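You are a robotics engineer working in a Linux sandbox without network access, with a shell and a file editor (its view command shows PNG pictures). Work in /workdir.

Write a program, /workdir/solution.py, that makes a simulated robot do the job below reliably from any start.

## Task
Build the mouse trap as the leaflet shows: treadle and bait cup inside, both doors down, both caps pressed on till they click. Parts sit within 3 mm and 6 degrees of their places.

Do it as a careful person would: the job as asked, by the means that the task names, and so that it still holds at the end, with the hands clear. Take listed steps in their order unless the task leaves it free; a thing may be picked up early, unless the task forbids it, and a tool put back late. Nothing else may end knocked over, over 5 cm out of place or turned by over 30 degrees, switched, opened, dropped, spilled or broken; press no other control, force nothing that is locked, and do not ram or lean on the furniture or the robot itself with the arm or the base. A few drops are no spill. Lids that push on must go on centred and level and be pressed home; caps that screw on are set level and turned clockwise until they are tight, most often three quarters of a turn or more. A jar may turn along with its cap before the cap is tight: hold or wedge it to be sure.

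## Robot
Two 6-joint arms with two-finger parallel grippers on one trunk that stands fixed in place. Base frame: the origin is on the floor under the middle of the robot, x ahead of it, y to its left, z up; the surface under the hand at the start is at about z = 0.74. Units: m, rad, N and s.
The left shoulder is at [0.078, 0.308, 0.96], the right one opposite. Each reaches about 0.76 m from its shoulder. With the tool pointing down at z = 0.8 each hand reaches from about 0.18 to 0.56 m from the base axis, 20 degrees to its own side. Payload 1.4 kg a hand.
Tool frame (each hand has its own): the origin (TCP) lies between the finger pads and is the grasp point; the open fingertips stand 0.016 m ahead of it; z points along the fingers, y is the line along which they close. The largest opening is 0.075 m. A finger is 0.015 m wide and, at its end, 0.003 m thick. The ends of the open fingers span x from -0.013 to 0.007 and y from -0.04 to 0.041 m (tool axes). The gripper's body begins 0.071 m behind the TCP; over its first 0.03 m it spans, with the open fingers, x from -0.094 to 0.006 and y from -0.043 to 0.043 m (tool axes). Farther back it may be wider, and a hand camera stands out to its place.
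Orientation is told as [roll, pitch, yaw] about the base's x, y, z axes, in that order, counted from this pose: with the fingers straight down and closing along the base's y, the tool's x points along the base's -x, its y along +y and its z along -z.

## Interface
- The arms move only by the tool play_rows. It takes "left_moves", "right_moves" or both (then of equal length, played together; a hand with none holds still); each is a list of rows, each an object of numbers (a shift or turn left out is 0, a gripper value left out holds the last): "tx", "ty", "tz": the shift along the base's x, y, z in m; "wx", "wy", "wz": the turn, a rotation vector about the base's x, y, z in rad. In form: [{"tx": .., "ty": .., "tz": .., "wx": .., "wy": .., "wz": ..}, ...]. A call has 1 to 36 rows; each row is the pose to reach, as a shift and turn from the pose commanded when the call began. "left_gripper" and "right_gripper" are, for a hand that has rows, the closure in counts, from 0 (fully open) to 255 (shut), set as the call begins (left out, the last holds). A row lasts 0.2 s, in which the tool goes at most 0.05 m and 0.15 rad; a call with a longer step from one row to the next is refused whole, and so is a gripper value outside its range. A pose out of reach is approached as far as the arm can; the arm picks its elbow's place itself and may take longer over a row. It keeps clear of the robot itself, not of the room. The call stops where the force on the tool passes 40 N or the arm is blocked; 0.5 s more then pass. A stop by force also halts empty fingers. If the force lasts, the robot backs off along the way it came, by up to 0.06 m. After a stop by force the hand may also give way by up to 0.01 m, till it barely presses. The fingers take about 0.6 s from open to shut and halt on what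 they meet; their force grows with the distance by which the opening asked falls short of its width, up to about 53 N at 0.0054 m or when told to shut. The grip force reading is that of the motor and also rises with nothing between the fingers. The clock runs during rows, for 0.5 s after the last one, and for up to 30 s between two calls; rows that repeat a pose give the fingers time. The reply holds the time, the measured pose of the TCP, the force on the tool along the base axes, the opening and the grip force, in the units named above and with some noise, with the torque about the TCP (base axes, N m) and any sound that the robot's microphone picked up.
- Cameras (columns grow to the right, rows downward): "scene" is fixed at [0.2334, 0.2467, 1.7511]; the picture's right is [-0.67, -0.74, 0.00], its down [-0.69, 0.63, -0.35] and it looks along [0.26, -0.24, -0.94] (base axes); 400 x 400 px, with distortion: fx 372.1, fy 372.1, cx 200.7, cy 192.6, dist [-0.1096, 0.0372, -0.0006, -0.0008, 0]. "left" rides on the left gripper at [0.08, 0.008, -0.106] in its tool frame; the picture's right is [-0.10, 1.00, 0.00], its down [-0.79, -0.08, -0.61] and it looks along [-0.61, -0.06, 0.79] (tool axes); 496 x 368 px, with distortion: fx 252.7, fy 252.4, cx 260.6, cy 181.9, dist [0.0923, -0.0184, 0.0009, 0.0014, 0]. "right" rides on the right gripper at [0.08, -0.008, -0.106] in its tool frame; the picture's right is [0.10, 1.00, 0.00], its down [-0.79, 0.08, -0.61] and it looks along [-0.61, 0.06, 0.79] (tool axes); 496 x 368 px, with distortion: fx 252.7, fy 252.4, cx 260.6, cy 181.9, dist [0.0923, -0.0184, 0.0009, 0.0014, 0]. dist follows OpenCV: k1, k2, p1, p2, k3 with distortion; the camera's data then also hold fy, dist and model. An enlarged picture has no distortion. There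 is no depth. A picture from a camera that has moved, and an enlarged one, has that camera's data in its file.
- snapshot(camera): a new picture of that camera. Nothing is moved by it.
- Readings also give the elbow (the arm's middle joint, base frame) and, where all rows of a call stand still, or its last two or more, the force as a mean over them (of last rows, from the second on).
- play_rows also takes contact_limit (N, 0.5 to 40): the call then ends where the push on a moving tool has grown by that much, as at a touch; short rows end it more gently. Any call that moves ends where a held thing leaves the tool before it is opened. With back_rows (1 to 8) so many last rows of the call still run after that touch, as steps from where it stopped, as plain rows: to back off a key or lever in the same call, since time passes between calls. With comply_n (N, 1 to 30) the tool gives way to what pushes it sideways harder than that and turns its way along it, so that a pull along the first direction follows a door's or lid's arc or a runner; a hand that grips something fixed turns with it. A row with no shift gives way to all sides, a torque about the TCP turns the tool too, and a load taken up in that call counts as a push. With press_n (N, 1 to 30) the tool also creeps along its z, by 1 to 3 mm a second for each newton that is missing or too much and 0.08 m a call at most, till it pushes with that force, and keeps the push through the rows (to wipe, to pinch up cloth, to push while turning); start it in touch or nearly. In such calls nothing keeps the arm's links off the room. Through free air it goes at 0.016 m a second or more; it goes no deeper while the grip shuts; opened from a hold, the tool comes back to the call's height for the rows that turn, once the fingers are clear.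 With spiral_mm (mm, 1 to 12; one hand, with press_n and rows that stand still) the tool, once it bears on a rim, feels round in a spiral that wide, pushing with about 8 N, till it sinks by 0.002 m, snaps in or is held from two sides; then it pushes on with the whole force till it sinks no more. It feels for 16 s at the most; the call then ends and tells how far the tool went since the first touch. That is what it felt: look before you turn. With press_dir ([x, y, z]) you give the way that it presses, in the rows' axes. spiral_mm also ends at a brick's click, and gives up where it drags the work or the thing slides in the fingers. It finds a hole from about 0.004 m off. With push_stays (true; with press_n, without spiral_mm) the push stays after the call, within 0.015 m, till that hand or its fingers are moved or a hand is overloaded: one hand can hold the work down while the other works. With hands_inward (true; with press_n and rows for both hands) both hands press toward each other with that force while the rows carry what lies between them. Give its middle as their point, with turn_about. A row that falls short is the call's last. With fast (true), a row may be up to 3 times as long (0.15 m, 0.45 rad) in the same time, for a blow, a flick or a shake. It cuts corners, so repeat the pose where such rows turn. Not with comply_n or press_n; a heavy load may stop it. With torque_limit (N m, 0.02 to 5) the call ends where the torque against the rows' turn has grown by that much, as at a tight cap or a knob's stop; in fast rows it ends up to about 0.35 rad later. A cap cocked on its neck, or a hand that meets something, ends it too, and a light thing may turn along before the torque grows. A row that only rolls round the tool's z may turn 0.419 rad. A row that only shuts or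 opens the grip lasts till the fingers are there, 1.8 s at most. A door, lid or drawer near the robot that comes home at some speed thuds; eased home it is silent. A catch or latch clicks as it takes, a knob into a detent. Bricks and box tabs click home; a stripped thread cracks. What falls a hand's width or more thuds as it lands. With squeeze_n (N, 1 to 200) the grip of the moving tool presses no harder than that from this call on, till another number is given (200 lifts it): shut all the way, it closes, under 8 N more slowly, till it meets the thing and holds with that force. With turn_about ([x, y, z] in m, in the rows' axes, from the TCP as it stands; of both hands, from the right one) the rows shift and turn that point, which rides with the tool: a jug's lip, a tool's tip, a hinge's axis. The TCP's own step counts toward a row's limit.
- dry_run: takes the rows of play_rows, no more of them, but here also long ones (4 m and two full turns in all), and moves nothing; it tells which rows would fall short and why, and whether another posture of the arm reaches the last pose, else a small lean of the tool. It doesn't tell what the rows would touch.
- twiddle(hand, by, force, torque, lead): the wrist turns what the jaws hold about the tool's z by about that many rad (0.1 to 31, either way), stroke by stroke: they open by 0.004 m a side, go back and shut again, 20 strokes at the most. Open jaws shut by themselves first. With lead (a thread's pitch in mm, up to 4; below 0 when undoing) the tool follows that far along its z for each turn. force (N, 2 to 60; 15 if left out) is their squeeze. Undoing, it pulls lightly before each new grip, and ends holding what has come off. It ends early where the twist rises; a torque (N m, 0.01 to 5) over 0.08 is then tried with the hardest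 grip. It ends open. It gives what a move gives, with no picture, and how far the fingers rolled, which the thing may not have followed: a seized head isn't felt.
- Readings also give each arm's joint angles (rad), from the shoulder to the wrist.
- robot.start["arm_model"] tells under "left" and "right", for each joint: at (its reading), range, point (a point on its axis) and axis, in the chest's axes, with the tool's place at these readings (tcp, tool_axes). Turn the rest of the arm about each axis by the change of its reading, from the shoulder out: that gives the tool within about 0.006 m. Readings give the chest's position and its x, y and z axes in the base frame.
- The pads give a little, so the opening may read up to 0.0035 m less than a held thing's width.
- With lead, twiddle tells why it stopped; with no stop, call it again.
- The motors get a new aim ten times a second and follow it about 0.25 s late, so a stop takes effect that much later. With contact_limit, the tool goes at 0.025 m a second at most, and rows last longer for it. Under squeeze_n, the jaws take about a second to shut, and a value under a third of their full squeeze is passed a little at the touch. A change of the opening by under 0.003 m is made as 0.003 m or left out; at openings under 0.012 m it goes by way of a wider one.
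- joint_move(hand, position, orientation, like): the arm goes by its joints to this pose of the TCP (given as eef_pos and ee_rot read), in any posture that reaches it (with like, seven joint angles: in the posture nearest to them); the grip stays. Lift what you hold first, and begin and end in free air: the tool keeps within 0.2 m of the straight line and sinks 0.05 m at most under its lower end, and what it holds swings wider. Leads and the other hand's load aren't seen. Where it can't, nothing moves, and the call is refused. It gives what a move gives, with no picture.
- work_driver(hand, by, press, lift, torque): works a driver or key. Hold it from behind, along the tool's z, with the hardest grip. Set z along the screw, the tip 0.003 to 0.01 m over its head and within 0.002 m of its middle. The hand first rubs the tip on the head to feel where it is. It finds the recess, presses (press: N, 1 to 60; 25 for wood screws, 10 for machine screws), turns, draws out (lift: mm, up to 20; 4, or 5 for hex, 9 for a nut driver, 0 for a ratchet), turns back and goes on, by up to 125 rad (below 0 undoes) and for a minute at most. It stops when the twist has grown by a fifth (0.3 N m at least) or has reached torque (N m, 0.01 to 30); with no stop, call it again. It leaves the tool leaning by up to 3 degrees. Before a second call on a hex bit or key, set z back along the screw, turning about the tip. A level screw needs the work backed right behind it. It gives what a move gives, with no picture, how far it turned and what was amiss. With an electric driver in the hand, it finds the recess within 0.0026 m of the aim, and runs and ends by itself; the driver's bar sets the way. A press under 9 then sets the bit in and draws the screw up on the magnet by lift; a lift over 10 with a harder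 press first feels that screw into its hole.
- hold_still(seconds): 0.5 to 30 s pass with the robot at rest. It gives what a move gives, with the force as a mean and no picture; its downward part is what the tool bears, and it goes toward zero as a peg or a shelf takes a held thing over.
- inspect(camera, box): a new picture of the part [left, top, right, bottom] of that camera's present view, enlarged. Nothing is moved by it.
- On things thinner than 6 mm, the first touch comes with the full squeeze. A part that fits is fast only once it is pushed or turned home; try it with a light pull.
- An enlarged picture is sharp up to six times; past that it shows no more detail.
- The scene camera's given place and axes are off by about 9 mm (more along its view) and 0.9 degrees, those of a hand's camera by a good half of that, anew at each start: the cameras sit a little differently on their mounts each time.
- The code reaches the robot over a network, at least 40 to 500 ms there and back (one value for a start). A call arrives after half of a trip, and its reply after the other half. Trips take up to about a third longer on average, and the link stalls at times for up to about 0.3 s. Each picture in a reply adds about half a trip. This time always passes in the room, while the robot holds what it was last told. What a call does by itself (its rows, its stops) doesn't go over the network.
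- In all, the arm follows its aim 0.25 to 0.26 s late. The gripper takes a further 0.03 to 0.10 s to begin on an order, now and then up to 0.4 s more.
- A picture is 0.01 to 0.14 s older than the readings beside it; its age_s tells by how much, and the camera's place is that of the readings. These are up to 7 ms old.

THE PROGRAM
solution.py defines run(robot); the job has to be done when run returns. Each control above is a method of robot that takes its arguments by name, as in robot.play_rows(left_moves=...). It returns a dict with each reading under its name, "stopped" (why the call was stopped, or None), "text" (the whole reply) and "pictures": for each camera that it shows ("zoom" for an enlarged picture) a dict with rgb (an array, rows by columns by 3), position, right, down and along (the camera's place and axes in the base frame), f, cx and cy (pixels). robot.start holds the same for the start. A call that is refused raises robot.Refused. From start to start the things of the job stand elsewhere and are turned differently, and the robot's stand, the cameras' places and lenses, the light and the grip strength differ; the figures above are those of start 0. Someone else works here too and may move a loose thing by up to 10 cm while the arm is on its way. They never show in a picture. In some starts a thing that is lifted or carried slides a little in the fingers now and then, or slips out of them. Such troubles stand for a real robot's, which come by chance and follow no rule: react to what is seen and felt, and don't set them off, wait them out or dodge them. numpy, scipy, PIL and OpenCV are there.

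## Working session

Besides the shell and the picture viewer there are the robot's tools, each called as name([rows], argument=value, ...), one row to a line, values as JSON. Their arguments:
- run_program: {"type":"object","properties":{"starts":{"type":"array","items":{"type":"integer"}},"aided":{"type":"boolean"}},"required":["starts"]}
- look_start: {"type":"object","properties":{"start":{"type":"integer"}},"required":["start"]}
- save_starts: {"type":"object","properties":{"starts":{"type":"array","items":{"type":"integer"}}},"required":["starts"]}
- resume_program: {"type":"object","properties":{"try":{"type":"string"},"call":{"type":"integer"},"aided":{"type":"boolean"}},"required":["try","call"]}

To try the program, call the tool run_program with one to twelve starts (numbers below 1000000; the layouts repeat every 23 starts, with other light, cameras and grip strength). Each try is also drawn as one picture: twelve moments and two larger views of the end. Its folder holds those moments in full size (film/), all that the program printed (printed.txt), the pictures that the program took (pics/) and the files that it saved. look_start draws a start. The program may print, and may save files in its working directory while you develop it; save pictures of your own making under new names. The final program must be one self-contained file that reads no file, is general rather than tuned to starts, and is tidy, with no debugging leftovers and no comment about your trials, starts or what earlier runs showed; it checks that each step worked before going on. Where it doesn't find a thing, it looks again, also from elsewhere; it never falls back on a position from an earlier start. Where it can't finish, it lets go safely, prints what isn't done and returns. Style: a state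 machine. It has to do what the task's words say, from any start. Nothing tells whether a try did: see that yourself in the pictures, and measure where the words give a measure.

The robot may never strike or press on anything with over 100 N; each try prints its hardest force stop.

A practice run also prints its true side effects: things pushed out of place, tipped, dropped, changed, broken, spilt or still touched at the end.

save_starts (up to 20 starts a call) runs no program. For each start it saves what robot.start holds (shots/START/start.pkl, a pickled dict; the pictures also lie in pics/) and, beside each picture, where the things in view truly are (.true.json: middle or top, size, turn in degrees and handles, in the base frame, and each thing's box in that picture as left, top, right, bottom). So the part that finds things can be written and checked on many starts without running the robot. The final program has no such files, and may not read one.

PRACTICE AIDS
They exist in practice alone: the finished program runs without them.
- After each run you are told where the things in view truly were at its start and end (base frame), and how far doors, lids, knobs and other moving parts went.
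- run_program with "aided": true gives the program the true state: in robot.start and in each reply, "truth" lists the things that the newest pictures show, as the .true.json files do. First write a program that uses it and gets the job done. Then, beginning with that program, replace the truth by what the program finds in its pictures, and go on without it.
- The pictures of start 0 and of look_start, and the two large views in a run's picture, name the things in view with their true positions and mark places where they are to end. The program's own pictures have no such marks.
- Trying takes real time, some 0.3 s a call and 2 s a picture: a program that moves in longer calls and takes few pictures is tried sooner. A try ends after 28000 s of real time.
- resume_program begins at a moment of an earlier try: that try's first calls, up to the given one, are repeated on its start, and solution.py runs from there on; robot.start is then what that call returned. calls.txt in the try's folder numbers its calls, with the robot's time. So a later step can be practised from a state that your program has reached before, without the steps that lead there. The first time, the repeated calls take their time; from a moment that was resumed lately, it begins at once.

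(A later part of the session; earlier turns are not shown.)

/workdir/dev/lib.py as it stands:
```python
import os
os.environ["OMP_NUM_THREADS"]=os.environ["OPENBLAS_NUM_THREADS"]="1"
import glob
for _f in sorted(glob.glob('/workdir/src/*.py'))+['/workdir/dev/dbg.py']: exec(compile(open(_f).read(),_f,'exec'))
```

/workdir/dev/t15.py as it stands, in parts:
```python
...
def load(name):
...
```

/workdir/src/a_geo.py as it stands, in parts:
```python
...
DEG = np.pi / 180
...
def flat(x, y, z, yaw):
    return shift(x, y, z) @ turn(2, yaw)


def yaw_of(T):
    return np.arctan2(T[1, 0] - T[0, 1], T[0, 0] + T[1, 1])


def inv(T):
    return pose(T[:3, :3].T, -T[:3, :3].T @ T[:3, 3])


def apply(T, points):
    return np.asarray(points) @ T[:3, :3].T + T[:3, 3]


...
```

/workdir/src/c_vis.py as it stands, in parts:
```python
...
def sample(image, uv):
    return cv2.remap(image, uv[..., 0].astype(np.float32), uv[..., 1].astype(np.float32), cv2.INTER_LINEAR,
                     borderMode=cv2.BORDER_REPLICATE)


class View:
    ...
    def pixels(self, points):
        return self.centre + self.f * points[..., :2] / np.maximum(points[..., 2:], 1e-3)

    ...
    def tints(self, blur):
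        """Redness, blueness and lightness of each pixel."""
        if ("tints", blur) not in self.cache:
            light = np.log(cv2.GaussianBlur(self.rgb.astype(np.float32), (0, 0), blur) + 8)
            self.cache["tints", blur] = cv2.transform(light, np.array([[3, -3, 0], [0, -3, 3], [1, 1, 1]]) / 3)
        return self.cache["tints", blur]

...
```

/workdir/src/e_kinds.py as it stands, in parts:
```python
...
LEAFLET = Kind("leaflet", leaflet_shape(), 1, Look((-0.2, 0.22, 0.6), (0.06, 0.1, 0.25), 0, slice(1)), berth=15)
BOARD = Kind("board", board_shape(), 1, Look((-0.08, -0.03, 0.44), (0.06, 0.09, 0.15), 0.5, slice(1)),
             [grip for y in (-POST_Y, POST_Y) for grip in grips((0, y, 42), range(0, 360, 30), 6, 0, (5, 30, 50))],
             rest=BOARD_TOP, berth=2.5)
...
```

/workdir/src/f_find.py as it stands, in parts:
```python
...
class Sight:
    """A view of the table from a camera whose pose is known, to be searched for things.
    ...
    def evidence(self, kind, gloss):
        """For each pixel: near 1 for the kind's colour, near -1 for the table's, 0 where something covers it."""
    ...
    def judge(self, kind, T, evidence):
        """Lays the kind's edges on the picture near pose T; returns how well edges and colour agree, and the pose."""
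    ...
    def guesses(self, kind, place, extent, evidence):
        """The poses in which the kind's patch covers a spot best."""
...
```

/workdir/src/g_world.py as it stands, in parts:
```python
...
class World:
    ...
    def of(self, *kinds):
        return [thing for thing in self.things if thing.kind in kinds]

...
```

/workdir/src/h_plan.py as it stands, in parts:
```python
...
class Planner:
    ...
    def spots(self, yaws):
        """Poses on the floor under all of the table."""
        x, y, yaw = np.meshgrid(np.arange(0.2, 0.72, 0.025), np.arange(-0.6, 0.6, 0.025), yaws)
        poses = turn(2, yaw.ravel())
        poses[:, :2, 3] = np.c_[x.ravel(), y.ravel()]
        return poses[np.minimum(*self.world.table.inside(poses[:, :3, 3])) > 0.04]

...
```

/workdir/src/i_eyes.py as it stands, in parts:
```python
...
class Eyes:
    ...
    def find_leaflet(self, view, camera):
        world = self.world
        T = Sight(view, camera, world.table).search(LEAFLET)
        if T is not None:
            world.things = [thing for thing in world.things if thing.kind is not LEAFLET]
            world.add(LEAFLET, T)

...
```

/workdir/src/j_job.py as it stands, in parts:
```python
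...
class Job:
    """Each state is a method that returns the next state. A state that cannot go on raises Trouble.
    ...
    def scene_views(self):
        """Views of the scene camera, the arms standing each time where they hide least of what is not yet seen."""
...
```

run_program(starts=[171,194,139,143,145,147,149,150,153,155,156,158])

```text
start 171: the program ran to its end; ended at 1856 s after 1168 calls; force stops 0; side effects: none; picture: runs/039_start171/film.png
truly, at the start (base frame, m): trap board middle [0.422, -0.183, 0.784], turned 20.0 degrees; trap treadle middle [0.295, -0.087, 0.754], turned 25.0 degrees; bait cup middle [0.491, -0.011, 0.752], turned -111.0 degrees; mesh tunnel middle [0.603, -0.071, 0.77], turned -6.0 degrees; carrying handle middle [0.426, -0.362, 0.759], turned 139.0 degrees; door guide middle [0.653, 0.074, 0.779], turned -149.0 degrees; drop door middle [0.254, -0.397, 0.797], turned -135.0 degrees; door guide middle [0.536, 0.071, 0.779], turned -117.0 degrees; drop door middle [0.214, -0.436, 0.797], turned -135.0 degrees; push cap middle [0.175, -0.27, 0.748], turned -105.0 degrees; push cap middle [0.254, -0.14, 0.748], turned -11.0 degrees; mouse trap leaflet middle [0.631, -0.344, 0.873], turned -135.0 degrees
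truly, at the end (base frame, m): trap board middle [0.33, -0.227, 0.784], turned 20.0 degrees; trap treadle middle [0.175, -0.209, 0.75], turned 24.0 degrees; bait cup middle [0.491, -0.011, 0.752], turned -111.0 degrees; mesh tunnel middle [0.603, -0.071, 0.77], turned -6.0 degrees; carrying handle middle [0.426, -0.362, 0.759], turned 139.0 degrees; door guide middle [0.653, 0.074, 0.779], turned -149.0 degrees; drop door middle [0.254, -0.397, 0.797], turned -135.0 degrees; door guide middle [0.536, 0.071, 0.779], turned -117.0 degrees; drop door middle [0.214, -0.436, 0.797], turned -135.0 degrees; push cap middle [0.255, -0.599, 0.748], turned -96.0 degrees; push cap middle [0.354, -0.054, 0.748], turned -41.0 degrees; mouse trap leaflet middle [0.631, -0.344, 0.873], turned -135.0 degrees
carry: the cap has slipped out of the fingers
The cap is nowhere to be seen.
carry: the treadle has slipped out of the fingers
There is no way to fetch the treadle.
The treadle is nowhere to be seen.
The treadle is nowhere to be seen.
The treadle is nowhere to be seen.
Not built in: treadle, cup, guide, guide, tunnel, door, door, handle, cap, cap
calls 1168 cpu 1323

start 194: the program ran to its end; ended at 1076 s after 773 calls; force stops 0; side effects: none; picture: runs/039_start194/film.png
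truly, at the start (base frame, m): trap board middle [0.422, -0.183, 0.784], turned 20.0 degrees; trap treadle middle [0.295, -0.087, 0.754], turned 25.0 degrees; bait cup middle [0.491, -0.011, 0.752], turned -111.0 degrees; mesh tunnel middle [0.603, -0.071, 0.77], turned -6.0 degrees; carrying handle middle [0.426, -0.362, 0.759], turned 139.0 degrees; door guide middle [0.653, 0.074, 0.779], turned -149.0 degrees; drop door middle [0.254, -0.397, 0.797], turned -135.0 degrees; door guide middle [0.536, 0.071, 0.779], turned -117.0 degrees; drop door middle [0.214, -0.436, 0.797], turned -135.0 degrees; push cap middle [0.175, -0.27, 0.748], turned -105.0 degrees; push cap middle [0.254, -0.14, 0.748], turned -11.0 degrees; mouse trap leaflet middle [0.631, -0.344, 0.873], turned -135.0 degrees
truly, at the end (base frame, m): trap board middle [0.425, -0.185, 0.784], turned 19.0 degrees; trap treadle middle [0.403, -0.192, 0.768], turned 19.0 degrees; bait cup middle [0.461, -0.172, 0.766], turned -109.0 degrees; mesh tunnel middle [0.426, -0.185, 0.784], turned 19.0 degrees; carrying handle middle [0.426, -0.185, 0.833], turned 19.0 degrees; door guide middle [0.5, -0.159, 0.793], turned -161.0 degrees; drop door middle [0.501, -0.16, 0.805], turned -161.0 degrees; door guide middle [0.351, -0.211, 0.793], turned -161.0 degrees; drop door middle [0.351, -0.211, 0.805], turned -161.0 degrees; push cap middle [0.411, -0.144, 0.827], turned -9.0 degrees; push cap middle [0.439, -0.225, 0.827], turned -126.0 degrees
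carry: the cup has slipped out of the fingers
The trap is built.
calls 773 cpu 210

start 139: the program ran to its end; ended at 336 s after 485 calls; force stops 0; side effects: none; picture: runs/039_start139/film.png
truly, at the start (base frame, m): trap board middle [0.51, 0.072, 0.784], turned 82.0 degrees; trap treadle middle [0.628, 0.241, 0.754], turned 59.0 degrees; bait cup middle [0.503, 0.384, 0.752], turned 97.0 degrees; mesh tunnel middle [0.597, 0.373, 0.77], turned 109.0 degrees; carrying handle middle [0.374, -0.022, 0.759], turned -36.0 degrees; door guide middle [0.39, 0.364, 0.779], turned -103.0 degrees; drop door middle [0.56, -0.251, 0.797], turned -90.0 degrees; door guide middle [0.426, 0.259, 0.779], turned -94.0 degrees; drop door middle [0.56, -0.307, 0.797], turned -90.0 degrees; push cap middle [0.494, -0.17, 0.748], turned -111.0 degrees; push cap middle [0.433, -0.18, 0.748], turned -10.0 degrees
truly, at the end (base frame, m): trap board middle [0.51, 0.072, 0.784], turned 82.0 degrees; trap treadle middle [0.628, 0.241, 0.754], turned 59.0 degrees; bait cup middle [0.503, 0.384, 0.752], turned 97.0 degrees; mesh tunnel middle [0.597, 0.373, 0.77], turned 109.0 degrees; carrying handle middle [0.374, -0.022, 0.759], turned -36.0 degrees; door guide middle [0.39, 0.364, 0.779], turned -103.0 degrees; drop door middle [0.56, -0.251, 0.797], turned -90.0 degrees; door guide middle [0.426, 0.259, 0.779], turned -94.0 degrees; drop door middle [0.56, -0.307, 0.797], turned -90.0 degrees; push cap middle [0.494, -0.17, 0.748], turned -111.0 degrees; push cap middle [0.433, -0.18, 0.748], turned -10.0 degrees
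locate: the board or the leaflet is not found
locate: the board or the leaflet is not found
locate: the board or the leaflet is not found
locate: the board or the leaflet is not found
locate: the board or the leaflet is not found
locate: the board or the leaflet is not found
locate: the board or the leaflet is not found
locate: the board or the leaflet is not found
locate: the board or the leaflet is not found
locate: the board or the leaflet is not found
locate: the board or the leaflet is not found
locate: the board or the leaflet is not found
locate: the board or the leaflet is not found
locate: the board or the leaflet is not found
locate: the board or the leaflet is not found
Not built in: treadle, cup, guide, guide, tunnel, door, door, handle, cap, cap
calls 485 cpu 74

start 143: the program ran to its end; ended at 1061 s after 657 calls; force stops 0; side effects: none; picture: runs/039_start143/film.png
truly, at the start (base frame, m): trap board middle [0.538, 0.047, 0.784], turned -73.0 degrees; trap treadle middle [0.362, 0.144, 0.754], turned 46.0 degrees; bait cup middle [0.406, 0.232, 0.752], turned 33.0 degrees; mesh tunnel middle [0.502, 0.316, 0.77], turned 121.0 degrees; carrying handle middle [0.404, -0.016, 0.759], turned 24.0 degrees; door guide middle [0.43, 0.464, 0.779], turned -93.0 degrees; drop door middle [0.51, -0.201, 0.797], turned -90.0 degrees; door guide middle [0.322, 0.245, 0.779], turned -97.0 degrees; drop door middle [0.51, -0.257, 0.797], turned -90.0 degrees; push cap middle [0.367, 0.062, 0.748], turned 164.0 degrees; push cap middle [0.4, -0.238, 0.748], turned 30.0 degrees
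truly, at the end (base frame, m): trap board middle [0.379, -0.082, 0.784], turned -103.0 degrees; trap treadle middle [0.384, -0.059, 0.768], turned -103.0 degrees; bait cup middle [0.371, -0.119, 0.766], turned 7.0 degrees; mesh tunnel middle [0.379, -0.082, 0.784], turned 77.0 degrees; carrying handle middle [0.38, -0.083, 0.833], turned -103.0 degrees; door guide middle [0.361, -0.159, 0.793], turned -103.0 degrees; drop door middle [0.362, -0.159, 0.805], turned -103.0 degrees; door guide middle [0.397, -0.006, 0.793], turned -103.0 degrees; drop door middle [0.398, -0.006, 0.805], turned -103.0 degrees; push cap middle [0.337, -0.072, 0.827], turned 107.0 degrees; push cap middle [0.421, -0.092, 0.827], turned 34.0 degrees
The trap is built.
calls 657 cpu 196

start 145: the program ran to its end; ended at 854 s after 658 calls; force stops 0; side effects: none; picture: runs/039_start145/film.png
truly, at the start (base frame, m): trap board middle [0.459, -0.323, 0.784], turned -139.0 degrees; trap treadle middle [0.553, -0.01, 0.754], turned 115.0 degrees; bait cup middle [0.338, -0.181, 0.752], turned -12.0 degrees; mesh tunnel middle [0.581, -0.147, 0.77], turned 41.0 degrees; carrying handle middle [0.367, -0.122, 0.759], turned 57.0 degrees; door guide middle [0.721, 0.032, 0.779], turned -115.0 degrees; drop door middle [0.289, -0.432, 0.797], turned -135.0 degrees; door guide middle [0.502, -0.093, 0.779], turned -171.0 degrees; drop door middle [0.25, -0.472, 0.797], turned -135.0 degrees; push cap middle [0.343, -0.296, 0.748], turned -132.0 degrees; push cap middle [0.316, -0.265, 0.748], turned 45.0 degrees; mouse trap leaflet middle [0.669, -0.379, 0.873], turned -132.0 degrees
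truly, at the end (base frame, m): trap board middle [0.459, -0.323, 0.784], turned -139.0 degrees; trap treadle middle [0.476, -0.308, 0.768], turned -139.0 degrees; bait cup middle [0.431, -0.348, 0.766], turned -44.0 degrees; mesh tunnel middle [0.459, -0.324, 0.784], turned 41.0 degrees; carrying handle middle [0.459, -0.324, 0.833], turned 41.0 degrees; door guide middle [0.519, -0.272, 0.793], turned -139.0 degrees; drop door middle [0.4, -0.375, 0.805], turned -140.0 degrees; door guide middle [0.4, -0.375, 0.793], turned 41.0 degrees; drop door middle [0.52, -0.272, 0.805], turned -139.0 degrees; push cap middle [0.488, -0.355, 0.827], turned -164.0 degrees; push cap middle [0.431, -0.29, 0.827], turned -2.0 degrees
The trap is built.
calls 658 cpu 137

start 147: the program ran to its end; ended at 918 s after 661 calls; force stops 0; side effects: none; picture: runs/039_start147/film.png
truly, at the start (base frame, m): trap board middle [0.548, 0.205, 0.784], turned 10.0 degrees; trap treadle middle [0.614, 0.398, 0.754], turned 153.0 degrees; bait cup middle [0.337, 0.112, 0.752], turned -25.0 degrees; mesh tunnel middle [0.601, 0.511, 0.77], turned 179.0 degrees; carrying handle middle [0.456, -0.014, 0.759], turned -151.0 degrees; door guide middle [0.459, 0.488, 0.779], turned -56.0 degrees; drop door middle [0.56, -0.151, 0.797], turned -90.0 degrees; door guide middle [0.437, 0.363, 0.779], turned -78.0 degrees; drop door middle [0.56, -0.207, 0.797], turned -90.0 degrees; push cap middle [0.403, 0.211, 0.748], turned -107.0 degrees; push cap middle [0.434, -0.225, 0.748], turned -37.0 degrees
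truly, at the end (base frame, m): trap board middle [0.396, -0.046, 0.784], turned 85.0 degrees; trap treadle middle [0.394, -0.069, 0.768], turned 85.0 degrees; bait cup middle [0.4, -0.008, 0.766], turned -32.0 degrees; mesh tunnel middle [0.396, -0.047, 0.784], turned 85.0 degrees; carrying handle middle [0.395, -0.047, 0.833], turned 85.0 degrees; door guide middle [0.389, -0.125, 0.793], turned -95.0 degrees; drop door middle [0.404, 0.032, 0.805], turned -95.0 degrees; door guide middle [0.403, 0.032, 0.793], turned -95.0 degrees; drop door middle [0.388, -0.125, 0.805], turned -95.0 degrees; push cap middle [0.353, -0.043, 0.827], turned -112.0 degrees; push cap middle [0.439, -0.05, 0.827], turned -28.0 degrees
The trap is built.
calls 661 cpu 152

start 149: the program ran to its end; ended at 1212 s after 682 calls; force stops 0; side effects: none; picture: runs/039_start149/film.png
truly, at the start (base frame, m): trap board middle [0.52, 0.208, 0.784], turned 62.0 degrees; trap treadle middle [0.341, 0.2, 0.754], turned 102.0 degrees; bait cup middle [0.34, -0.031, 0.752], turned -172.0 degrees; mesh tunnel middle [0.651, 0.483, 0.77], turned -169.0 degrees; carrying handle middle [0.49, -0.016, 0.759], turned 146.0 degrees; door guide middle [0.428, 0.447, 0.779], turned -68.0 degrees; drop door middle [0.56, -0.151, 0.797], turned -90.0 degrees; door guide middle [0.427, 0.363, 0.779], turned -90.0 degrees; drop door middle [0.56, -0.207, 0.797], turned -90.0 degrees; push cap middle [0.465, -0.1, 0.748], turned 65.0 degrees; push cap middle [0.348, 0.102, 0.748], turned -53.0 degrees
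truly, at the end (base frame, m): trap board middle [0.432, -0.059, 0.784], turned 92.0 degrees; trap treadle middle [0.433, -0.082, 0.768], turned 91.0 degrees; bait cup middle [0.431, -0.021, 0.766], turned 161.0 degrees; mesh tunnel middle [0.432, -0.058, 0.784], turned 92.0 degrees; carrying handle middle [0.432, -0.059, 0.833], turned 92.0 degrees; door guide middle [0.435, -0.138, 0.793], turned -88.0 degrees; drop door middle [0.431, 0.019, 0.805], turned -88.0 degrees; door guide middle [0.43, 0.02, 0.793], turned -88.0 degrees; drop door middle [0.435, -0.137, 0.805], turned -88.0 degrees; push cap middle [0.389, -0.06, 0.827], turned 68.0 degrees; push cap middle [0.475, -0.057, 0.827], turned -81.0 degrees
The trap is built.
calls 682 cpu 157

start 150: the program ran to its end; ended at 1087 s after 780 calls; force stops 0; side effects: none; picture: runs/039_start150/film.png
truly, at the start (base frame, m): trap board middle [0.524, 0.052, 0.784], turned -55.0 degrees; trap treadle middle [0.388, 0.216, 0.754], turned -175.0 degrees; bait cup middle [0.546, 0.243, 0.752], turned 165.0 degrees; mesh tunnel middle [0.61, 0.345, 0.77], turned -84.0 degrees; carrying handle middle [0.729, -0.218, 0.759], turned 54.0 degrees; door guide middle [0.466, 0.423, 0.779], turned -123.0 degrees; drop door middle [0.56, -0.201, 0.797], turned -90.0 degrees; door guide middle [0.385, 0.296, 0.779], turned -108.0 degrees; drop door middle [0.56, -0.257, 0.797], turned -90.0 degrees; push cap middle [0.428, -0.228, 0.748], turned 137.0 degrees; push cap middle [0.514, -0.117, 0.748], turned -66.0 degrees
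truly, at the end (base frame, m): trap board middle [0.426, -0.047, 0.784], turned -85.0 degrees; trap treadle middle [0.425, -0.024, 0.768], turned -85.0 degrees; bait cup middle [0.43, -0.085, 0.766], turned 109.0 degrees; mesh tunnel middle [0.426, -0.047, 0.784], turned -85.0 degrees; carrying handle middle [0.427, -0.048, 0.833], turned 95.0 degrees; door guide middle [0.42, 0.031, 0.793], turned -85.0 degrees; drop door middle [0.42, 0.032, 0.805], turned -85.0 degrees; door guide middle [0.433, -0.126, 0.793], turned -85.0 degrees; drop door middle [0.434, -0.125, 0.805], turned -85.0 degrees; push cap middle [0.469, -0.044, 0.827], turned 156.0 degrees; push cap middle [0.383, -0.051, 0.827], turned -59.0 degrees
The trap is built.
calls 780 cpu 191

start 153: the program ran to its end; ended at 1361 s after 995 calls; force stops 0; side effects: none; picture: runs/039_start153/film.png
truly, at the start (base frame, m): trap board middle [0.452, 0.211, 0.784], turned 109.0 degrees; trap treadle middle [0.333, -0.009, 0.754], turned 153.0 degrees; bait cup middle [0.313, 0.422, 0.752], turned -18.0 degrees; mesh tunnel middle [0.395, 0.539, 0.77], turned 152.0 degrees; carrying handle middle [0.325, -0.239, 0.759], turned -163.0 degrees; door guide middle [0.407, 0.421, 0.779], turned -74.0 degrees; drop door middle [0.46, -0.151, 0.797], turned -90.0 degrees; door guide middle [0.364, 0.372, 0.779], turned -94.0 degrees; drop door middle [0.46, -0.207, 0.797], turned -90.0 degrees; push cap middle [0.246, 0.251, 0.748], turned -43.0 degrees; push cap middle [0.229, 0.159, 0.748], turned -22.0 degrees; mouse trap leaflet middle [0.694, 0.15, 0.873], turned -90.0 degrees
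truly, at the end (base frame, m): trap board middle [0.302, -0.001, 0.784], turned 94.0 degrees; trap treadle middle [0.304, -0.023, 0.768], turned 94.0 degrees; bait cup middle [0.299, 0.037, 0.766], turned -98.0 degrees; mesh tunnel middle [0.302, 0.0, 0.784], turned 94.0 degrees; carrying handle middle [0.302, -0.001, 0.833], turned 94.0 degrees; door guide middle [0.296, 0.078, 0.793], turned -86.0 degrees; drop door middle [0.308, -0.08, 0.805], turned -86.0 degrees; door guide middle [0.307, -0.08, 0.793], turned 94.0 degrees; drop door middle [0.297, 0.078, 0.805], turned -86.0 degrees; push cap middle [0.344, 0.002, 0.827], turned 6.0 degrees; push cap middle [0.259, -0.004, 0.827], turned -93.0 degrees
carry: the arm was stopped
recover: the cup has slipped out of the fingers
carry: the guide has slipped out of the fingers
carry: the handle has slipped out of the fingers
The trap is built.
calls 995 cpu 340

start 155: the program ran to its end; ended at 920 s after 651 calls; force stops 0; side effects: none; picture: runs/039_start155/film.png
truly, at the start (base frame, m): trap board middle [0.539, 0.027, 0.784], turned -98.0 degrees; trap treadle middle [0.349, 0.052, 0.754], turned -75.0 degrees; bait cup middle [0.532, 0.185, 0.752], turned -177.0 degrees; mesh tunnel middle [0.584, 0.308, 0.77], turned -115.0 degrees; carrying handle middle [0.443, -0.299, 0.759], turned -169.0 degrees; door guide middle [0.455, 0.354, 0.779], turned -79.0 degrees; drop door middle [0.56, -0.251, 0.797], turned -90.0 degrees; door guide middle [0.438, 0.271, 0.779], turned -98.0 degrees; drop door middle [0.56, -0.307, 0.797], turned -90.0 degrees; push cap middle [0.409, 0.143, 0.748], turned -79.0 degrees; push cap middle [0.494, -0.363, 0.748], turned 61.0 degrees
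truly, at the end (base frame, m): trap board middle [0.419, -0.096, 0.784], turned -83.0 degrees; trap treadle middle [0.416, -0.074, 0.768], turned -83.0 degrees; bait cup middle [0.424, -0.134, 0.766], turned 145.0 degrees; mesh tunnel middle [0.419, -0.095, 0.784], turned 97.0 degrees; carrying handle middle [0.419, -0.096, 0.833], turned -83.0 degrees; door guide middle [0.41, -0.018, 0.793], turned -83.0 degrees; drop door middle [0.41, -0.017, 0.805], turned -83.0 degrees; door guide middle [0.429, -0.174, 0.793], turned -83.0 degrees; drop door middle [0.429, -0.174, 0.805], turned -83.0 degrees; push cap middle [0.377, -0.101, 0.827], turned -72.0 degrees; push cap middle [0.462, -0.091, 0.827], turned 113.0 degrees
The trap is built.
calls 651 cpu 149

start 156: the program ran to its end; ended at 1354 s after 916 calls; force stops 0; side effects: none; picture: runs/039_start156/film.png
truly, at the start (base frame, m): trap board middle [0.576, -0.159, 0.784], turned 58.0 degrees; trap treadle middle [0.449, -0.041, 0.754], turned -75.0 degrees; bait cup middle [0.408, -0.392, 0.752], turned 106.0 degrees; mesh tunnel middle [0.738, -0.033, 0.77], turned 101.0 degrees; carrying handle middle [0.312, -0.279, 0.759], turned 46.0 degrees; door guide middle [0.611, 0.054, 0.779], turned -117.0 degrees; drop door middle [0.289, -0.432, 0.797], turned -135.0 degrees; door guide middle [0.52, 0.009, 0.779], turned -168.0 degrees; drop door middle [0.25, -0.472, 0.797], turned -135.0 degrees; push cap middle [0.398, -0.316, 0.748], turned 49.0 degrees; push cap middle [0.431, -0.152, 0.748], turned 124.0 degrees; mouse trap leaflet middle [0.66, -0.376, 0.873], turned -134.0 degrees
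truly, at the end (base frame, m): trap board middle [0.329, -0.242, 0.784], turned 28.0 degrees; trap treadle middle [0.309, -0.253, 0.768], turned 28.0 degrees; bait cup middle [0.363, -0.224, 0.766], turned 133.0 degrees; mesh tunnel middle [0.328, -0.243, 0.784], turned 28.0 degrees; carrying handle middle [0.329, -0.243, 0.833], turned 28.0 degrees; door guide middle [0.398, -0.205, 0.793], turned -152.0 degrees; drop door middle [0.26, -0.28, 0.805], turned -152.0 degrees; door guide middle [0.259, -0.279, 0.793], turned 28.0 degrees; drop door middle [0.399, -0.205, 0.805], turned -152.0 degrees; push cap middle [0.309, -0.204, 0.827], turned -15.0 degrees; push cap middle [0.349, -0.28, 0.827], turned 75.0 degrees
The trap is built.
calls 916 cpu 245

start 158: the program ran to its end; ended at 1122 s after 679 calls; force stops 0; side effects: none; picture: runs/039_start158/film.png
truly, at the start (base frame, m): trap board middle [0.496, 0.094, 0.784], turned -71.0 degrees; trap treadle middle [0.372, 0.262, 0.754], turned -99.0 degrees; bait cup middle [0.488, 0.275, 0.752], turned -83.0 degrees; mesh tunnel middle [0.582, 0.338, 0.77], turned -81.0 degrees; carrying handle middle [0.494, -0.316, 0.759], turned -31.0 degrees; door guide middle [0.548, 0.508, 0.779], turned -83.0 degrees; drop door middle [0.56, -0.151, 0.797], turned -90.0 degrees; door guide middle [0.434, 0.419, 0.779], turned -119.0 degrees; drop door middle [0.56, -0.207, 0.797], turned -90.0 degrees; push cap middle [0.378, 0.153, 0.748], turned -129.0 degrees; push cap middle [0.53, -0.105, 0.748], turned 134.0 degrees
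truly, at the end (base frame, m): trap board middle [0.4, -0.02, 0.784], turned -86.0 degrees; trap treadle middle [0.398, 0.003, 0.768], turned -86.0 degrees; bait cup middle [0.403, -0.059, 0.766], turned -139.0 degrees; mesh tunnel middle [0.4, -0.02, 0.784], turned -86.0 degrees; carrying handle middle [0.4, -0.02, 0.833], turned -86.0 degrees; door guide middle [0.406, -0.099, 0.793], turned -85.0 degrees; drop door middle [0.395, 0.058, 0.805], turned -86.0 degrees; door guide middle [0.394, 0.058, 0.793], turned -86.0 degrees; drop door middle [0.406, -0.099, 0.805], turned -85.0 degrees; push cap middle [0.357, -0.024, 0.827], turned -125.0 degrees; push cap middle [0.442, -0.017, 0.827], turned 32.0 degrees
The trap is built.
calls 679 cpu 174
```

```bash
cd /workdir/dev; head -12 ../runs/039_start139/notes.txt | cut -c1-150; cat ../src/f_find.py; ls ../runs/039_start139/ ../runs/039_start139/pics | head -20
```

```text
[0 0s] LOCATE cpu 1
[0 0s]  forget board
[12 5s]  scene board False
[23 13s]  scene board False
[33 13s]  scene board False
[33 13s] TROUBLE the board or the leaflet is not found
[33 13s] RECOVER cpu 6
[33 13s] LOCATE cpu 6
[33 13s]  forget board
[44 26s]  scene board False
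[55 34s]  scene board False
[65 34s]  scene board False


# ---------------------------------------------------------------- finding things

GOOD_FIT = 0.45
FINE, COARSE = (5, 3.5, 2.5, 1.5, 1), (12, 10, 8, 6, 4, 2.5, 1.5, 1)
WOOD_SPREAD, WHITE = np.float32([0.06, 0.065, 0.28]), np.float32([-0.24, 0.27, 0.75])


def commonest_brown(colours):
    colours = colours[::len(colours) // 4000 + 1]
    trials = colours[::len(colours) // 80 + 1]
    alike = np.linalg.norm((trials[:, None] - colours) / WOOD_SPREAD, axis=2) < 1.2
    best = np.argmax(alike.sum(1) * np.clip(trials[:, 0] / 0.15, 0.05, 1))
    return np.median(colours[np.linalg.norm((colours - trials[best]) / WOOD_SPREAD, axis=1) < 2], axis=0)


class Table:
    """The rectangle round all of the table top that was seen. Its own x points away from the robot."""

    def __init__(self):
        self.start_anew()

    def start_anew(self):
        self.cells = np.zeros((0, 2), np.float32)

    def take_in(self, view, camera):
        x, y = np.mgrid[0:1.2:0.005, -1:1:0.005]
        points = apply(inv(camera), np.dstack([x, y, np.full(x.shape, TABLE_Z)]))
        uv = view.pixels(points)
        colours, seen = sample(view.tints(1.0), uv), view.shows(uv) & (points[..., 2] > 0)
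        wood = commonest_brown(colours[seen & (x > 0.25) & (np.hypot(x, y) < 0.8)])
        top = np.uint8(seen & (np.linalg.norm((colours - wood) / WOOD_SPREAD, axis=2) < 2.8))
        top = cv2.morphologyEx(top, cv2.MORPH_OPEN, np.ones((7, 7)))
        _, labels, stats, _ = cv2.connectedComponentsWithStats(cv2.dilate(top, np.ones((9, 9))))
        self.include(np.dstack([x, y])[(labels == 1 + np.argmax(stats[1:, 4])) & (top > 0)])

    def include(self, cells):
        self.cells = cv2.convexHull(np.float32(np.vstack([self.cells, cells])))[:, 0]
        yaws = np.arange(-90, 90) * DEG
        spans = np.ptp(self.cells @ [np.cos(yaws), np.sin(yaws)], axis=0)
        self.T = turn(2, yaws[np.argmin(spans * np.roll(spans, 90) + 0.01 * spans)])
        self.low, self.high = (self.cells @ self.T[:2, :2]).min(0), (self.cells @ self.T[:2, :2]).max(0)

    def inside(self, points):
        """How far points lie within the front edge, and within the other three, where walls stand."""
        u, v = np.moveaxis(points[..., :2] @ self.T[:2, :2], -1, 0)
        return u - self.low[0], np.minimum(self.high[0] - u, np.minimum(v - self.low[1], self.high[1] - v))


def on_table(T, mm, degrees, slack=1.5):
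    """Prior for a thing at world pose T that may be elsewhere on the table, but hardly above it or tilted."""
    upright = carried(pose(T[:3, :3]))
    return upright.T @ belief((mm, mm, slack), (0.4 * slack, 0.4 * slack, degrees)) @ upright


def loose(kind, T, mm, degrees):
    """Prior for a loose part that was last seen at world pose T."""
    spin = 0.5 if kind.round else degrees
    return on_table(T, mm, spin) if kind.stands(T) else belief(0.6 * mm, (degrees, degrees, spin))


class Sight:
    """A view of the table from a camera whose pose is known, to be searched for things.

    The known things are left out of the search. The bases are searched, but not taken for the table.
    over marks the pixels that may show something on the table, and upon those with the table behind them.
    """

    def __init__(self, view, camera, table, known=(), bases=()):
        self.view, self.camera, self.back, self.table = view, camera, inv(camera), table
        self.covered, self.screens, self.maps = view.blind.copy(), [], {}
        for thing in known:
            self.cover(thing.shape, thing.T)
        uv = np.dstack(np.meshgrid(*(np.arange(0, n, 4) for n in view.size)))
        ground = self.ground(uv, TABLE_Z)
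        taken = sum((silhouette(view, base.shape.corners, self.back @ base.T) for base in bases), self.covered)
        top = (np.minimum(*table.inside(ground)) > 0) & (taken[::4, ::4] == 0)
        self.wood = commonest_brown(view.tints(1.0)[::4, ::4][top]) if top.sum() > 50 else None
        self.scale = view.f / np.median(apply(self.back, ground[top])[:, 2]) if top.any() else view.f
        over = [np.minimum(*table.inside(self.ground(uv, TABLE_Z + z))) > -0.02 for z in (0, 0.09)]
        self.over, self.upon = (cv2.resize(np.uint8(mask), view.size.tolist(), interpolation=cv2.INTER_NEAREST)
                                for mask in (over[0] | over[1], np.minimum(*table.inside(ground)) > -0.003))

    def ground(self, uv, z):
        """Where the rays of these pixels come down to height z."""
        rays = self.view.rays(uv) @ self.camera[:3, :3].T
        return self.camera[:3, 3] + rays * (z - self.camera[2, 3]) / np.minimum(rays[..., 2:], -1e-3)

    def cover(self, shape, T):
        self.covered |= cv2.dilate(silhouette(self.view, shape.corners, self.back @ T), np.ones((3, 3)))
        self.screens.append((shape, self.back @ T, 0.5 * MM))

    def evidence(self, kind, gloss):
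        """For each pixel: near 1 for the kind's colour, near -1 for the table's, 0 where something covers it."""
        if (kind, gloss) not in self.maps:
            colours = self.view.tints(round(2.5 * MM * self.scale) + 1 if kind is TUNNEL else 1.0) - self.wood
            off, shine = ((colour - kind.look.colour) / kind.look.spread for colour in (colours, WHITE))
            if gloss:
                off -= np.clip(cv2.transform(off, shine[None]) / (shine @ shine), 0, gloss)[..., None] * shine
            own, wood = (np.exp(-0.5 * cv2.transform(d * d, np.ones((1, 3)))) for d in (off, colours / WOOD_SPREAD))
            self.maps[kind, gloss] = (own - wood - 0.004) / (own + wood + 0.012) * (kind is LEAFLET or self.over)
        return self.maps[kind, gloss] * (1 - self.covered)

    def shade(self, kind, T, evidence, reach):
        """Slides the kind's coloured patch over the evidence; returns its best score and the pose there."""
        C = apply(self.back @ T, np.vstack(kind.patch))
        uv = self.view.pixels(C)
        if C[:, 2].min() < 0.03 or np.ptp(uv, axis=0).max() > 2 * self.view.size[0]:
            return 0.0, T
        step = int(np.ptp(uv, axis=0).max() / 60) + 1
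        low, size = uv.min(0).astype(int) - 3 * step, (np.ptp(uv, axis=0).astype(int) // step + 7) * step
        reach = (int(reach) // step + 1) * step
        mask, around = (cv2.resize(np.float32(image), None, fx=1 / step, fy=1 / step, interpolation=cv2.INTER_AREA)
                        for image in (silhouette(self.view, kind.patch, self.back @ T, low, size),
                                      window(evidence, low - reach, low + size + reach)))
        rim = cv2.dilate(mask, np.ones((7, 7))) - cv2.dilate(mask, np.ones((3, 3)))
        score = (cv2.matchTemplate(around, mask / (mask.sum() + 1), cv2.TM_CCORR)
                 - cv2.matchTemplate(np.maximum(around, 0), 0.7 * rim / (rim.sum() + 1), cv2.TM_CCORR))
        _, best, _, at = cv2.minMaxLoc(score)
        return best, self.moved(T, apply(self.camera, C.mean(0)), step * np.array(at) - reach)

    def moved(self, T, point, offset):
        """Pose T slid over the table so that a point of it moves by offset in the picture."""
        return shift(*(self.ground(self.view.pixels(apply(self.back, point)) + offset, point[2]) - point)) @ T

    def spots(self, kind, evidence):
        """Patches of the kind's colour, first those of its size with the table all round: where they lie, and their extent."""
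        corners, found = np.vstack(kind.patch), []
        _, labels, stats, centres = cv2.connectedComponentsWithStats(cv2.dilate(np.uint8(evidence > 0.4), np.ones((3, 3))))
        for label, ((x, y, w, h, area), centre) in enumerate(zip(stats, centres)):
            if area < 25 or not label:
                continue
            place = self.ground(centre, kind.rest + corners[:, 2].mean())
            full = np.sort(np.ptp(corners, axis=0))[1:].prod() * (self.view.f / apply(self.back, place)[2]) ** 2
            if min(self.table.inside(place)) > -0.04 and area > 0.08 * full:
                box = np.s_[max(y - 6, 0):y + h + 6, max(x - 6, 0):x + w + 6]
                inner, outer = (cv2.dilate(np.uint8(labels[box] == label), np.ones((size, size))) for size in (5, 13))
                mass, ringed = np.maximum(evidence[box], 0)[inner > 0].sum(), np.mean(evidence[box][outer > inner] < -0.6)
                found.append((min(mass / full, 1) / max(area / full / 3, 1) * (0.1 + ringed ** 2), place, max(w, h)))
        return [spot[1:] for spot in sorted(found, key=lambda spot: -spot[0])[:6]]

    def judge(self, kind, T, evidence):
        """Lays the kind's edges on the picture near pose T; returns how well edges and colour agree, and the pose."""
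        view, shape = self.view, kind.shape
        offset, _ = slide(view, shape, self.back @ T, (3 * MM + 0.04 * shape.size) * self.scale + 2, self.screens, 1.5)
        T = self.moved(T, apply(T, shape.points.mean(0)), offset)
        match = fit([view], shape, self.back @ T, on_table(T, 5, 1 if kind.round else 6), self.screens, (4, 2.5, 1.5))
        T = self.camera @ match.T
        colour = self.shade(kind, T, evidence, 0)[0]
        front, walls = self.table.inside(T[:3, 3])
        return (match.quality * min(1, match.count / 12) + 0.5 * colour) * (colour > 0.1 and front > -0.005 and walls > 0.035), T

    def guesses(self, kind, place, extent, evidence):
        """The poses in which the kind's patch covers a spot best."""
        yaws = [0] if kind.round else np.arange(0, 360 / kind.folds, 10) * DEG
        if kind is LEAFLET:
            yaws = yaw_of(self.table.T) + np.arange(-130, -40, 10) * DEG
        reach, middle = max(extent / 2, 0.3 * kind.shape.size * self.scale), np.vstack(kind.patch).mean(0)
        tried = [self.shade(kind, flat(*place[:2], kind.rest, yaw) @ shift(*-middle[:2]), evidence, reach)
                 for yaw in yaws]
        scores = np.array([score for score, _ in tried])
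        peaks = (scores >= np.maximum(np.roll(scores, 1), np.roll(scores, -1))) & (scores > max(0.08, scores.max() / 2))
        return [self.shade(kind, tried[k][1], evidence, reach / 3)[1] for k in np.argsort(-scores) if peaks[k]][:4]

    def bare(self, thing):
        """Whether the bare table shows where this thing should be."""
        kind = thing.kind
        if self.wood is None or not kind.stands(thing.T):
            return False
        evidence, T = self.evidence(kind, kind.look.gloss), thing.T
        return self.shade(kind, T, evidence, 0)[0] < -0.5 and self.shade(kind, T, evidence, 8 * MM * self.scale)[0] < 0

    def search(self, kind):
        """The pose of the likeliest thing of this kind that is not yet covered, or None."""
        best = 0.76, None
        for gloss in sorted({0, kind.look.gloss}) if self.wood is not None else ():
            evidence = self.evidence(kind, gloss)
            for place, extent in self.spots(kind, evidence):
                judged = [self.judge(kind, T, evidence) for T in self.guesses(kind, place, extent, evidence)]
                best = max([best] + judged, key=lambda one: one[0])
                if best[0] > 1.0:
                    return best[1]
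        return best[1]


def attitudes(kind):
    """Turns in which a fallen thing may lie: on each of the largest faces round it, or leaning in any way."""
    if kind.round:
        ups = turn(1, np.arange(0, 181, 15) * DEG)[:, :3, 2]
    else:
        hull = ConvexHull(kind.shape.hull)
        a, b, c = np.moveaxis(hull.points[hull.simplices], 1, 0)
        height, angle = np.linspace(-0.98, 0.98, 56), np.arange(56) * 2.4
        ups = []
        for up in [Z, *-hull.equations[np.argsort(-np.linalg.norm(np.cross(b - a, c - a), axis=1))[:20], :3],
                   *np.c_[np.cos(angle), np.sin(angle), np.tan(np.arcsin(height))] * np.sqrt(1 - height ** 2)[:, None]]:
            if all((kind.turns[:, :3, :3] @ up @ other).max() < 0.985 for other in ups):
                ups.append(up)
    step = np.clip(0.02 / kind.shape.size, 12 * DEG, 20 * DEG)
    return [turn(2, yaw) @ pose(Rotation.align_vectors([Z], [up])[0].as_matrix())
            for up in ups for yaw in np.arange(0, 2 * np.pi, step)]


class Hunt:
    """Searches several close sights at once for a part that may lie in any way, on the table or on the board."""

    def __init__(self, kind, sights, things):
        self.kind, self.sights, self.middle = kind, sights, np.vstack(kind.patch).mean(0)
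        self.evidence = [(sight.evidence(kind, 0) + sight.evidence(kind, kind.look.gloss)) * np.float32(0.15 + 0.35 * sight.upon)
                         for sight in sights]
        self.views = [sight.view.placed(sight.camera) for sight in sights]
        self.screens = [(thing.shape, thing.T, 0.5 * MM) for thing in things]
        self.scale = np.mean([sight.scale for sight in sights])

    def spots(self, near):
        """Points over the table round near at which two sights or more show the kind's colour, and none the table."""
        grid = np.mgrid[-0.16:0.16:0.004, -0.16:0.16:0.004, 0.004:0.11:0.004].T.reshape(-1, 80, 3) + [*near[:2], TABLE_Z]
        size, slack = np.linalg.norm(np.ptp(np.vstack(self.kind.patch), axis=0)), int(7 * MM * self.scale) + 1
        seen = np.array([sample(cv2.dilate(evidence, np.ones((slack, slack))), uv) * sight.view.shows(uv)
                         for sight, evidence in zip(self.sights, self.evidence)
                         for uv in [sight.view.pixels(apply(sight.back, grid))]])
        votes = np.sort(np.maximum(seen, 0) ** 2, axis=0)[:-1].sum(0) * (seen.min(0) > -0.8)
        votes *= np.minimum(*self.sights[0].table.inside(grid)) > -0.01
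        votes, grid = votes.ravel(), grid.reshape(-1, 3)
        while (blurred := gaussian_filter(votes.reshape(-1, 80, 80), 0.2 * size / 0.004, mode="constant")).max() > 0.005:
            close = np.linalg.norm(grid - grid[np.argmax(blurred)], axis=1) < 0.7 * size
            spot = np.average(grid[close], axis=0, weights=votes[close] + 1e-9)
            votes[np.linalg.norm(grid - spot, axis=1) < 0.6 * size + 0.015] = 0
            yield spot

    def shaded(self, T, reach):
        """How well the kind's patch can cover its colour within reach of pose T, and the pose at which it does."""
        spot, A, b, total = apply(T, self.middle), 0.02 * np.eye(3), np.zeros(3), 0
        for sight, evidence in zip(self.sights, self.evidence):
            score, moved = sight.shade(self.kind, T, evidence, reach * self.scale)
            point = apply(moved, self.middle)
            ray = unit(point - sight.camera[:3, 3])
            across = max(score, 0) * (np.eye(3) - np.outer(ray, ray))
            A, b, total = A + across, b + across @ (point - spot), total + score
        T = shift(*np.linalg.solve(A, b)) @ T
        return total / len(self.sights), max(T, laid(self.kind.shape, T), key=lambda T: T[2, 3])

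    def promise(self, T):
        return np.mean([slide(view, self.kind.shape, T, 4 * MM * self.scale, self.screens, 3.0)[1] for view in self.views])

    def judged(self, T):
        """The merit of the fit that begins at pose T, its quality and its pose."""
        kind, shape = self.kind, self.kind.shape
        prior = belief(8, (15, 15, 0.5 if kind.round else 15))
        for widths in (16, 11, 8), (6, 4, 3):
            T = fit(self.views, shape, T, prior, self.screens, widths).T
        matches = [fit([view], shape, T, belief(1.2, 1), self.screens, FINE[1:]) for view in self.views]
        count, agree = np.sum([(match.count, match.count * match.quality) for match in matches], axis=0)
        colour = self.shaded(T, 0)[0]
        likely = colour > 0.1 and count > 30 and lowest(shape, T) > TABLE_Z - 5 * MM - 0.04 * shape.size
        return likely * (agree - 0.35 * count) * (0.5 + colour), agree / max(count, 1), T

    def search(self, near, likely=()):
        """The pose of the part, or None. The likely poses are tried besides those that the colours suggest."""
        best = max([(0, 0, None)] + [self.judged(T) for T in likely], key=lambda one: one[0])
        needed = min(1500 * self.kind.shape.size, 100)
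        for spot in islice(self.spots(near), 5):
            tried = [self.shaded(shift(*spot) @ R @ shift(*-self.middle), 0.25 * self.kind.shape.size)
                     for R in attitudes(self.kind)]
            tried = sorted(tried, key=lambda one: -one[0])[:len(tried) if self.kind is DOOR else 300]
            tried = sorted(tried, key=lambda one: -one[0] - 2 * self.promise(one[1]))[:40]
            best = max([best] + [self.judged(T) for _, T in tried], key=lambda one: one[0])
            if best[0] > 1.5 * needed and best[1] > GOOD_FIT + 0.2:
                break
        return best[2] if best[0] > needed and best[1] > GOOD_FIT + 0.05 else None


def blind_arm(view, camera, name, q):
    """Marks where an arm stands in another camera's view."""
    gripper = silhouette(view, gripper_shape(OPEN).corners, inv(camera) @ forward(name, q))
    view.blind |= cv2.dilate(gripper, np.ones((15, 15)))
    for centre, radius in zip(apply(inv(camera), balls(name, q)), RADII[:ARM_BALLS]):
        if centre[2] > radius:
            size = radius * view.f * np.linalg.norm(centre) / centre[2] ** 2
            cv2.circle(view.blind, np.rint(view.pixels(centre)).astype(int).tolist(), int(size), 1, -1)
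../runs/039_start139/:
calls.txt
film
film.png
log.pks
notes.txt
pics
printed.txt
solution.py

../runs/039_start139/pics:
000_left.json
000_left.png
000_right.json
000_right.png
000_scene.json
000_scene.png
003_scene.json
003_scene.png
004_zoom.json
```

View /workdir/runs/039_start139/film.png

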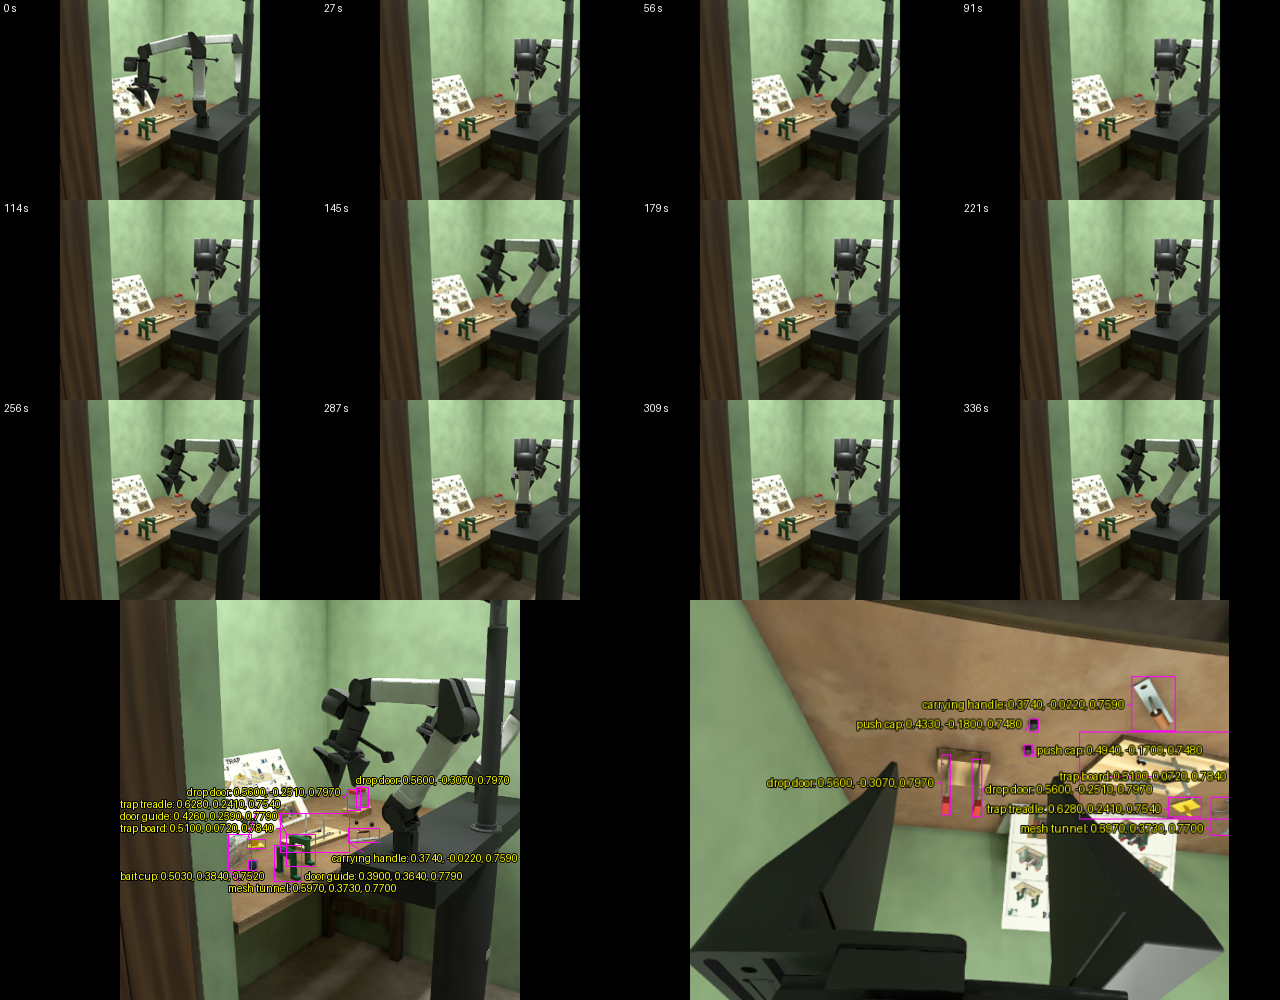

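```bash
cd /workdir/dev; cat > t49.py <<'EOF'
import sys,pickle,glob
from lib import *
run=sorted(glob.glob('/workdir/runs/*'+sys.argv[1]))[-1]
def records():
    f=open(run+'/log.pks','rb')
    while True:
        try: name,k,r=pickle.load(f)
        except Exception: return
        if isinstance(r,dict):
            for p in r.get('pictures',{}).values(): p['rgb']=cv2.imdecode(np.frombuffer(p['rgb'],np.uint8),1)
        yield name,k,r
class Replay:
    class Refused(Exception): pass
    def __init__(s): s.it=records();s.start=next(s.it)[2]
    def __getattr__(s,name):
        def call(**k):
            rec=next(s.it);assert rec[0]==name,(rec[0],name);return rec[2]
        return call
j=Job(Replay());ims=[]
for view,camera in j.scene_views():
    j.eyes.find_leaflet(view,camera);w=j.world
    s=Sight(view,camera,w.table,w.of(LEAFLET));print('leaflet',[t.T[:3,3] for t in w.of(LEAFLET)],'wood',s.wood,'table',w.table.low,w.table.high)
    mid=flat(0.51,0.072,BOARD.rest,82*DEG);uv=view.pixels(apply(inv(camera)@mid,[(x,y,0) for x in np.linspace(-.08,.08,9) for y in (-.05,.05,0.01,-0.01)]))
    print('board colour',np.percentile(sample(view.tints(1.0),uv[None])[0]-s.wood,[15,50,85],axis=0).round(2).tolist())
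    for gloss in 0,0.5:
        ev=s.evidence(BOARD,gloss)
        for place,extent in s.spots(BOARD,ev):
            print(gloss,place.round(3),extent,[(round(float(a),2),T[:2,3].round(3),round(yaw_of(T)/DEG)) for a,T in [s.judge(BOARD,T,ev) for T in s.guesses(BOARD,place,extent,ev)]])
    ims=[view.rgb[:,:,::-1],cv2.cvtColor(np.uint8(127+127*ev),cv2.COLOR_GRAY2BGR)]
    cv2.imwrite('o.png',np.hstack([i[150:850,150:850] for i in ims]))
    break
EOF
python t49.py 039_start139
```

```text
leaflet [] wood [ 0.1065 -0.2802  4.8959] table [ 0.2146 -0.772 ] [0.6967 0.5119]
board colour [[-0.6, -0.06, -0.32], [-0.09, 0.03, 0.08], [0.01, 0.14, 0.39]]
0 [0.445 0.048 0.747] 92 []
0.5 [ 0.804 -0.042  0.747] 202 [(0.0, array([ 0.92 , -0.188]), 124), (0.0, array([ 0.853, -0.11 ]), -59)]
0.5 [0.445 0.048 0.747] 92 []
```

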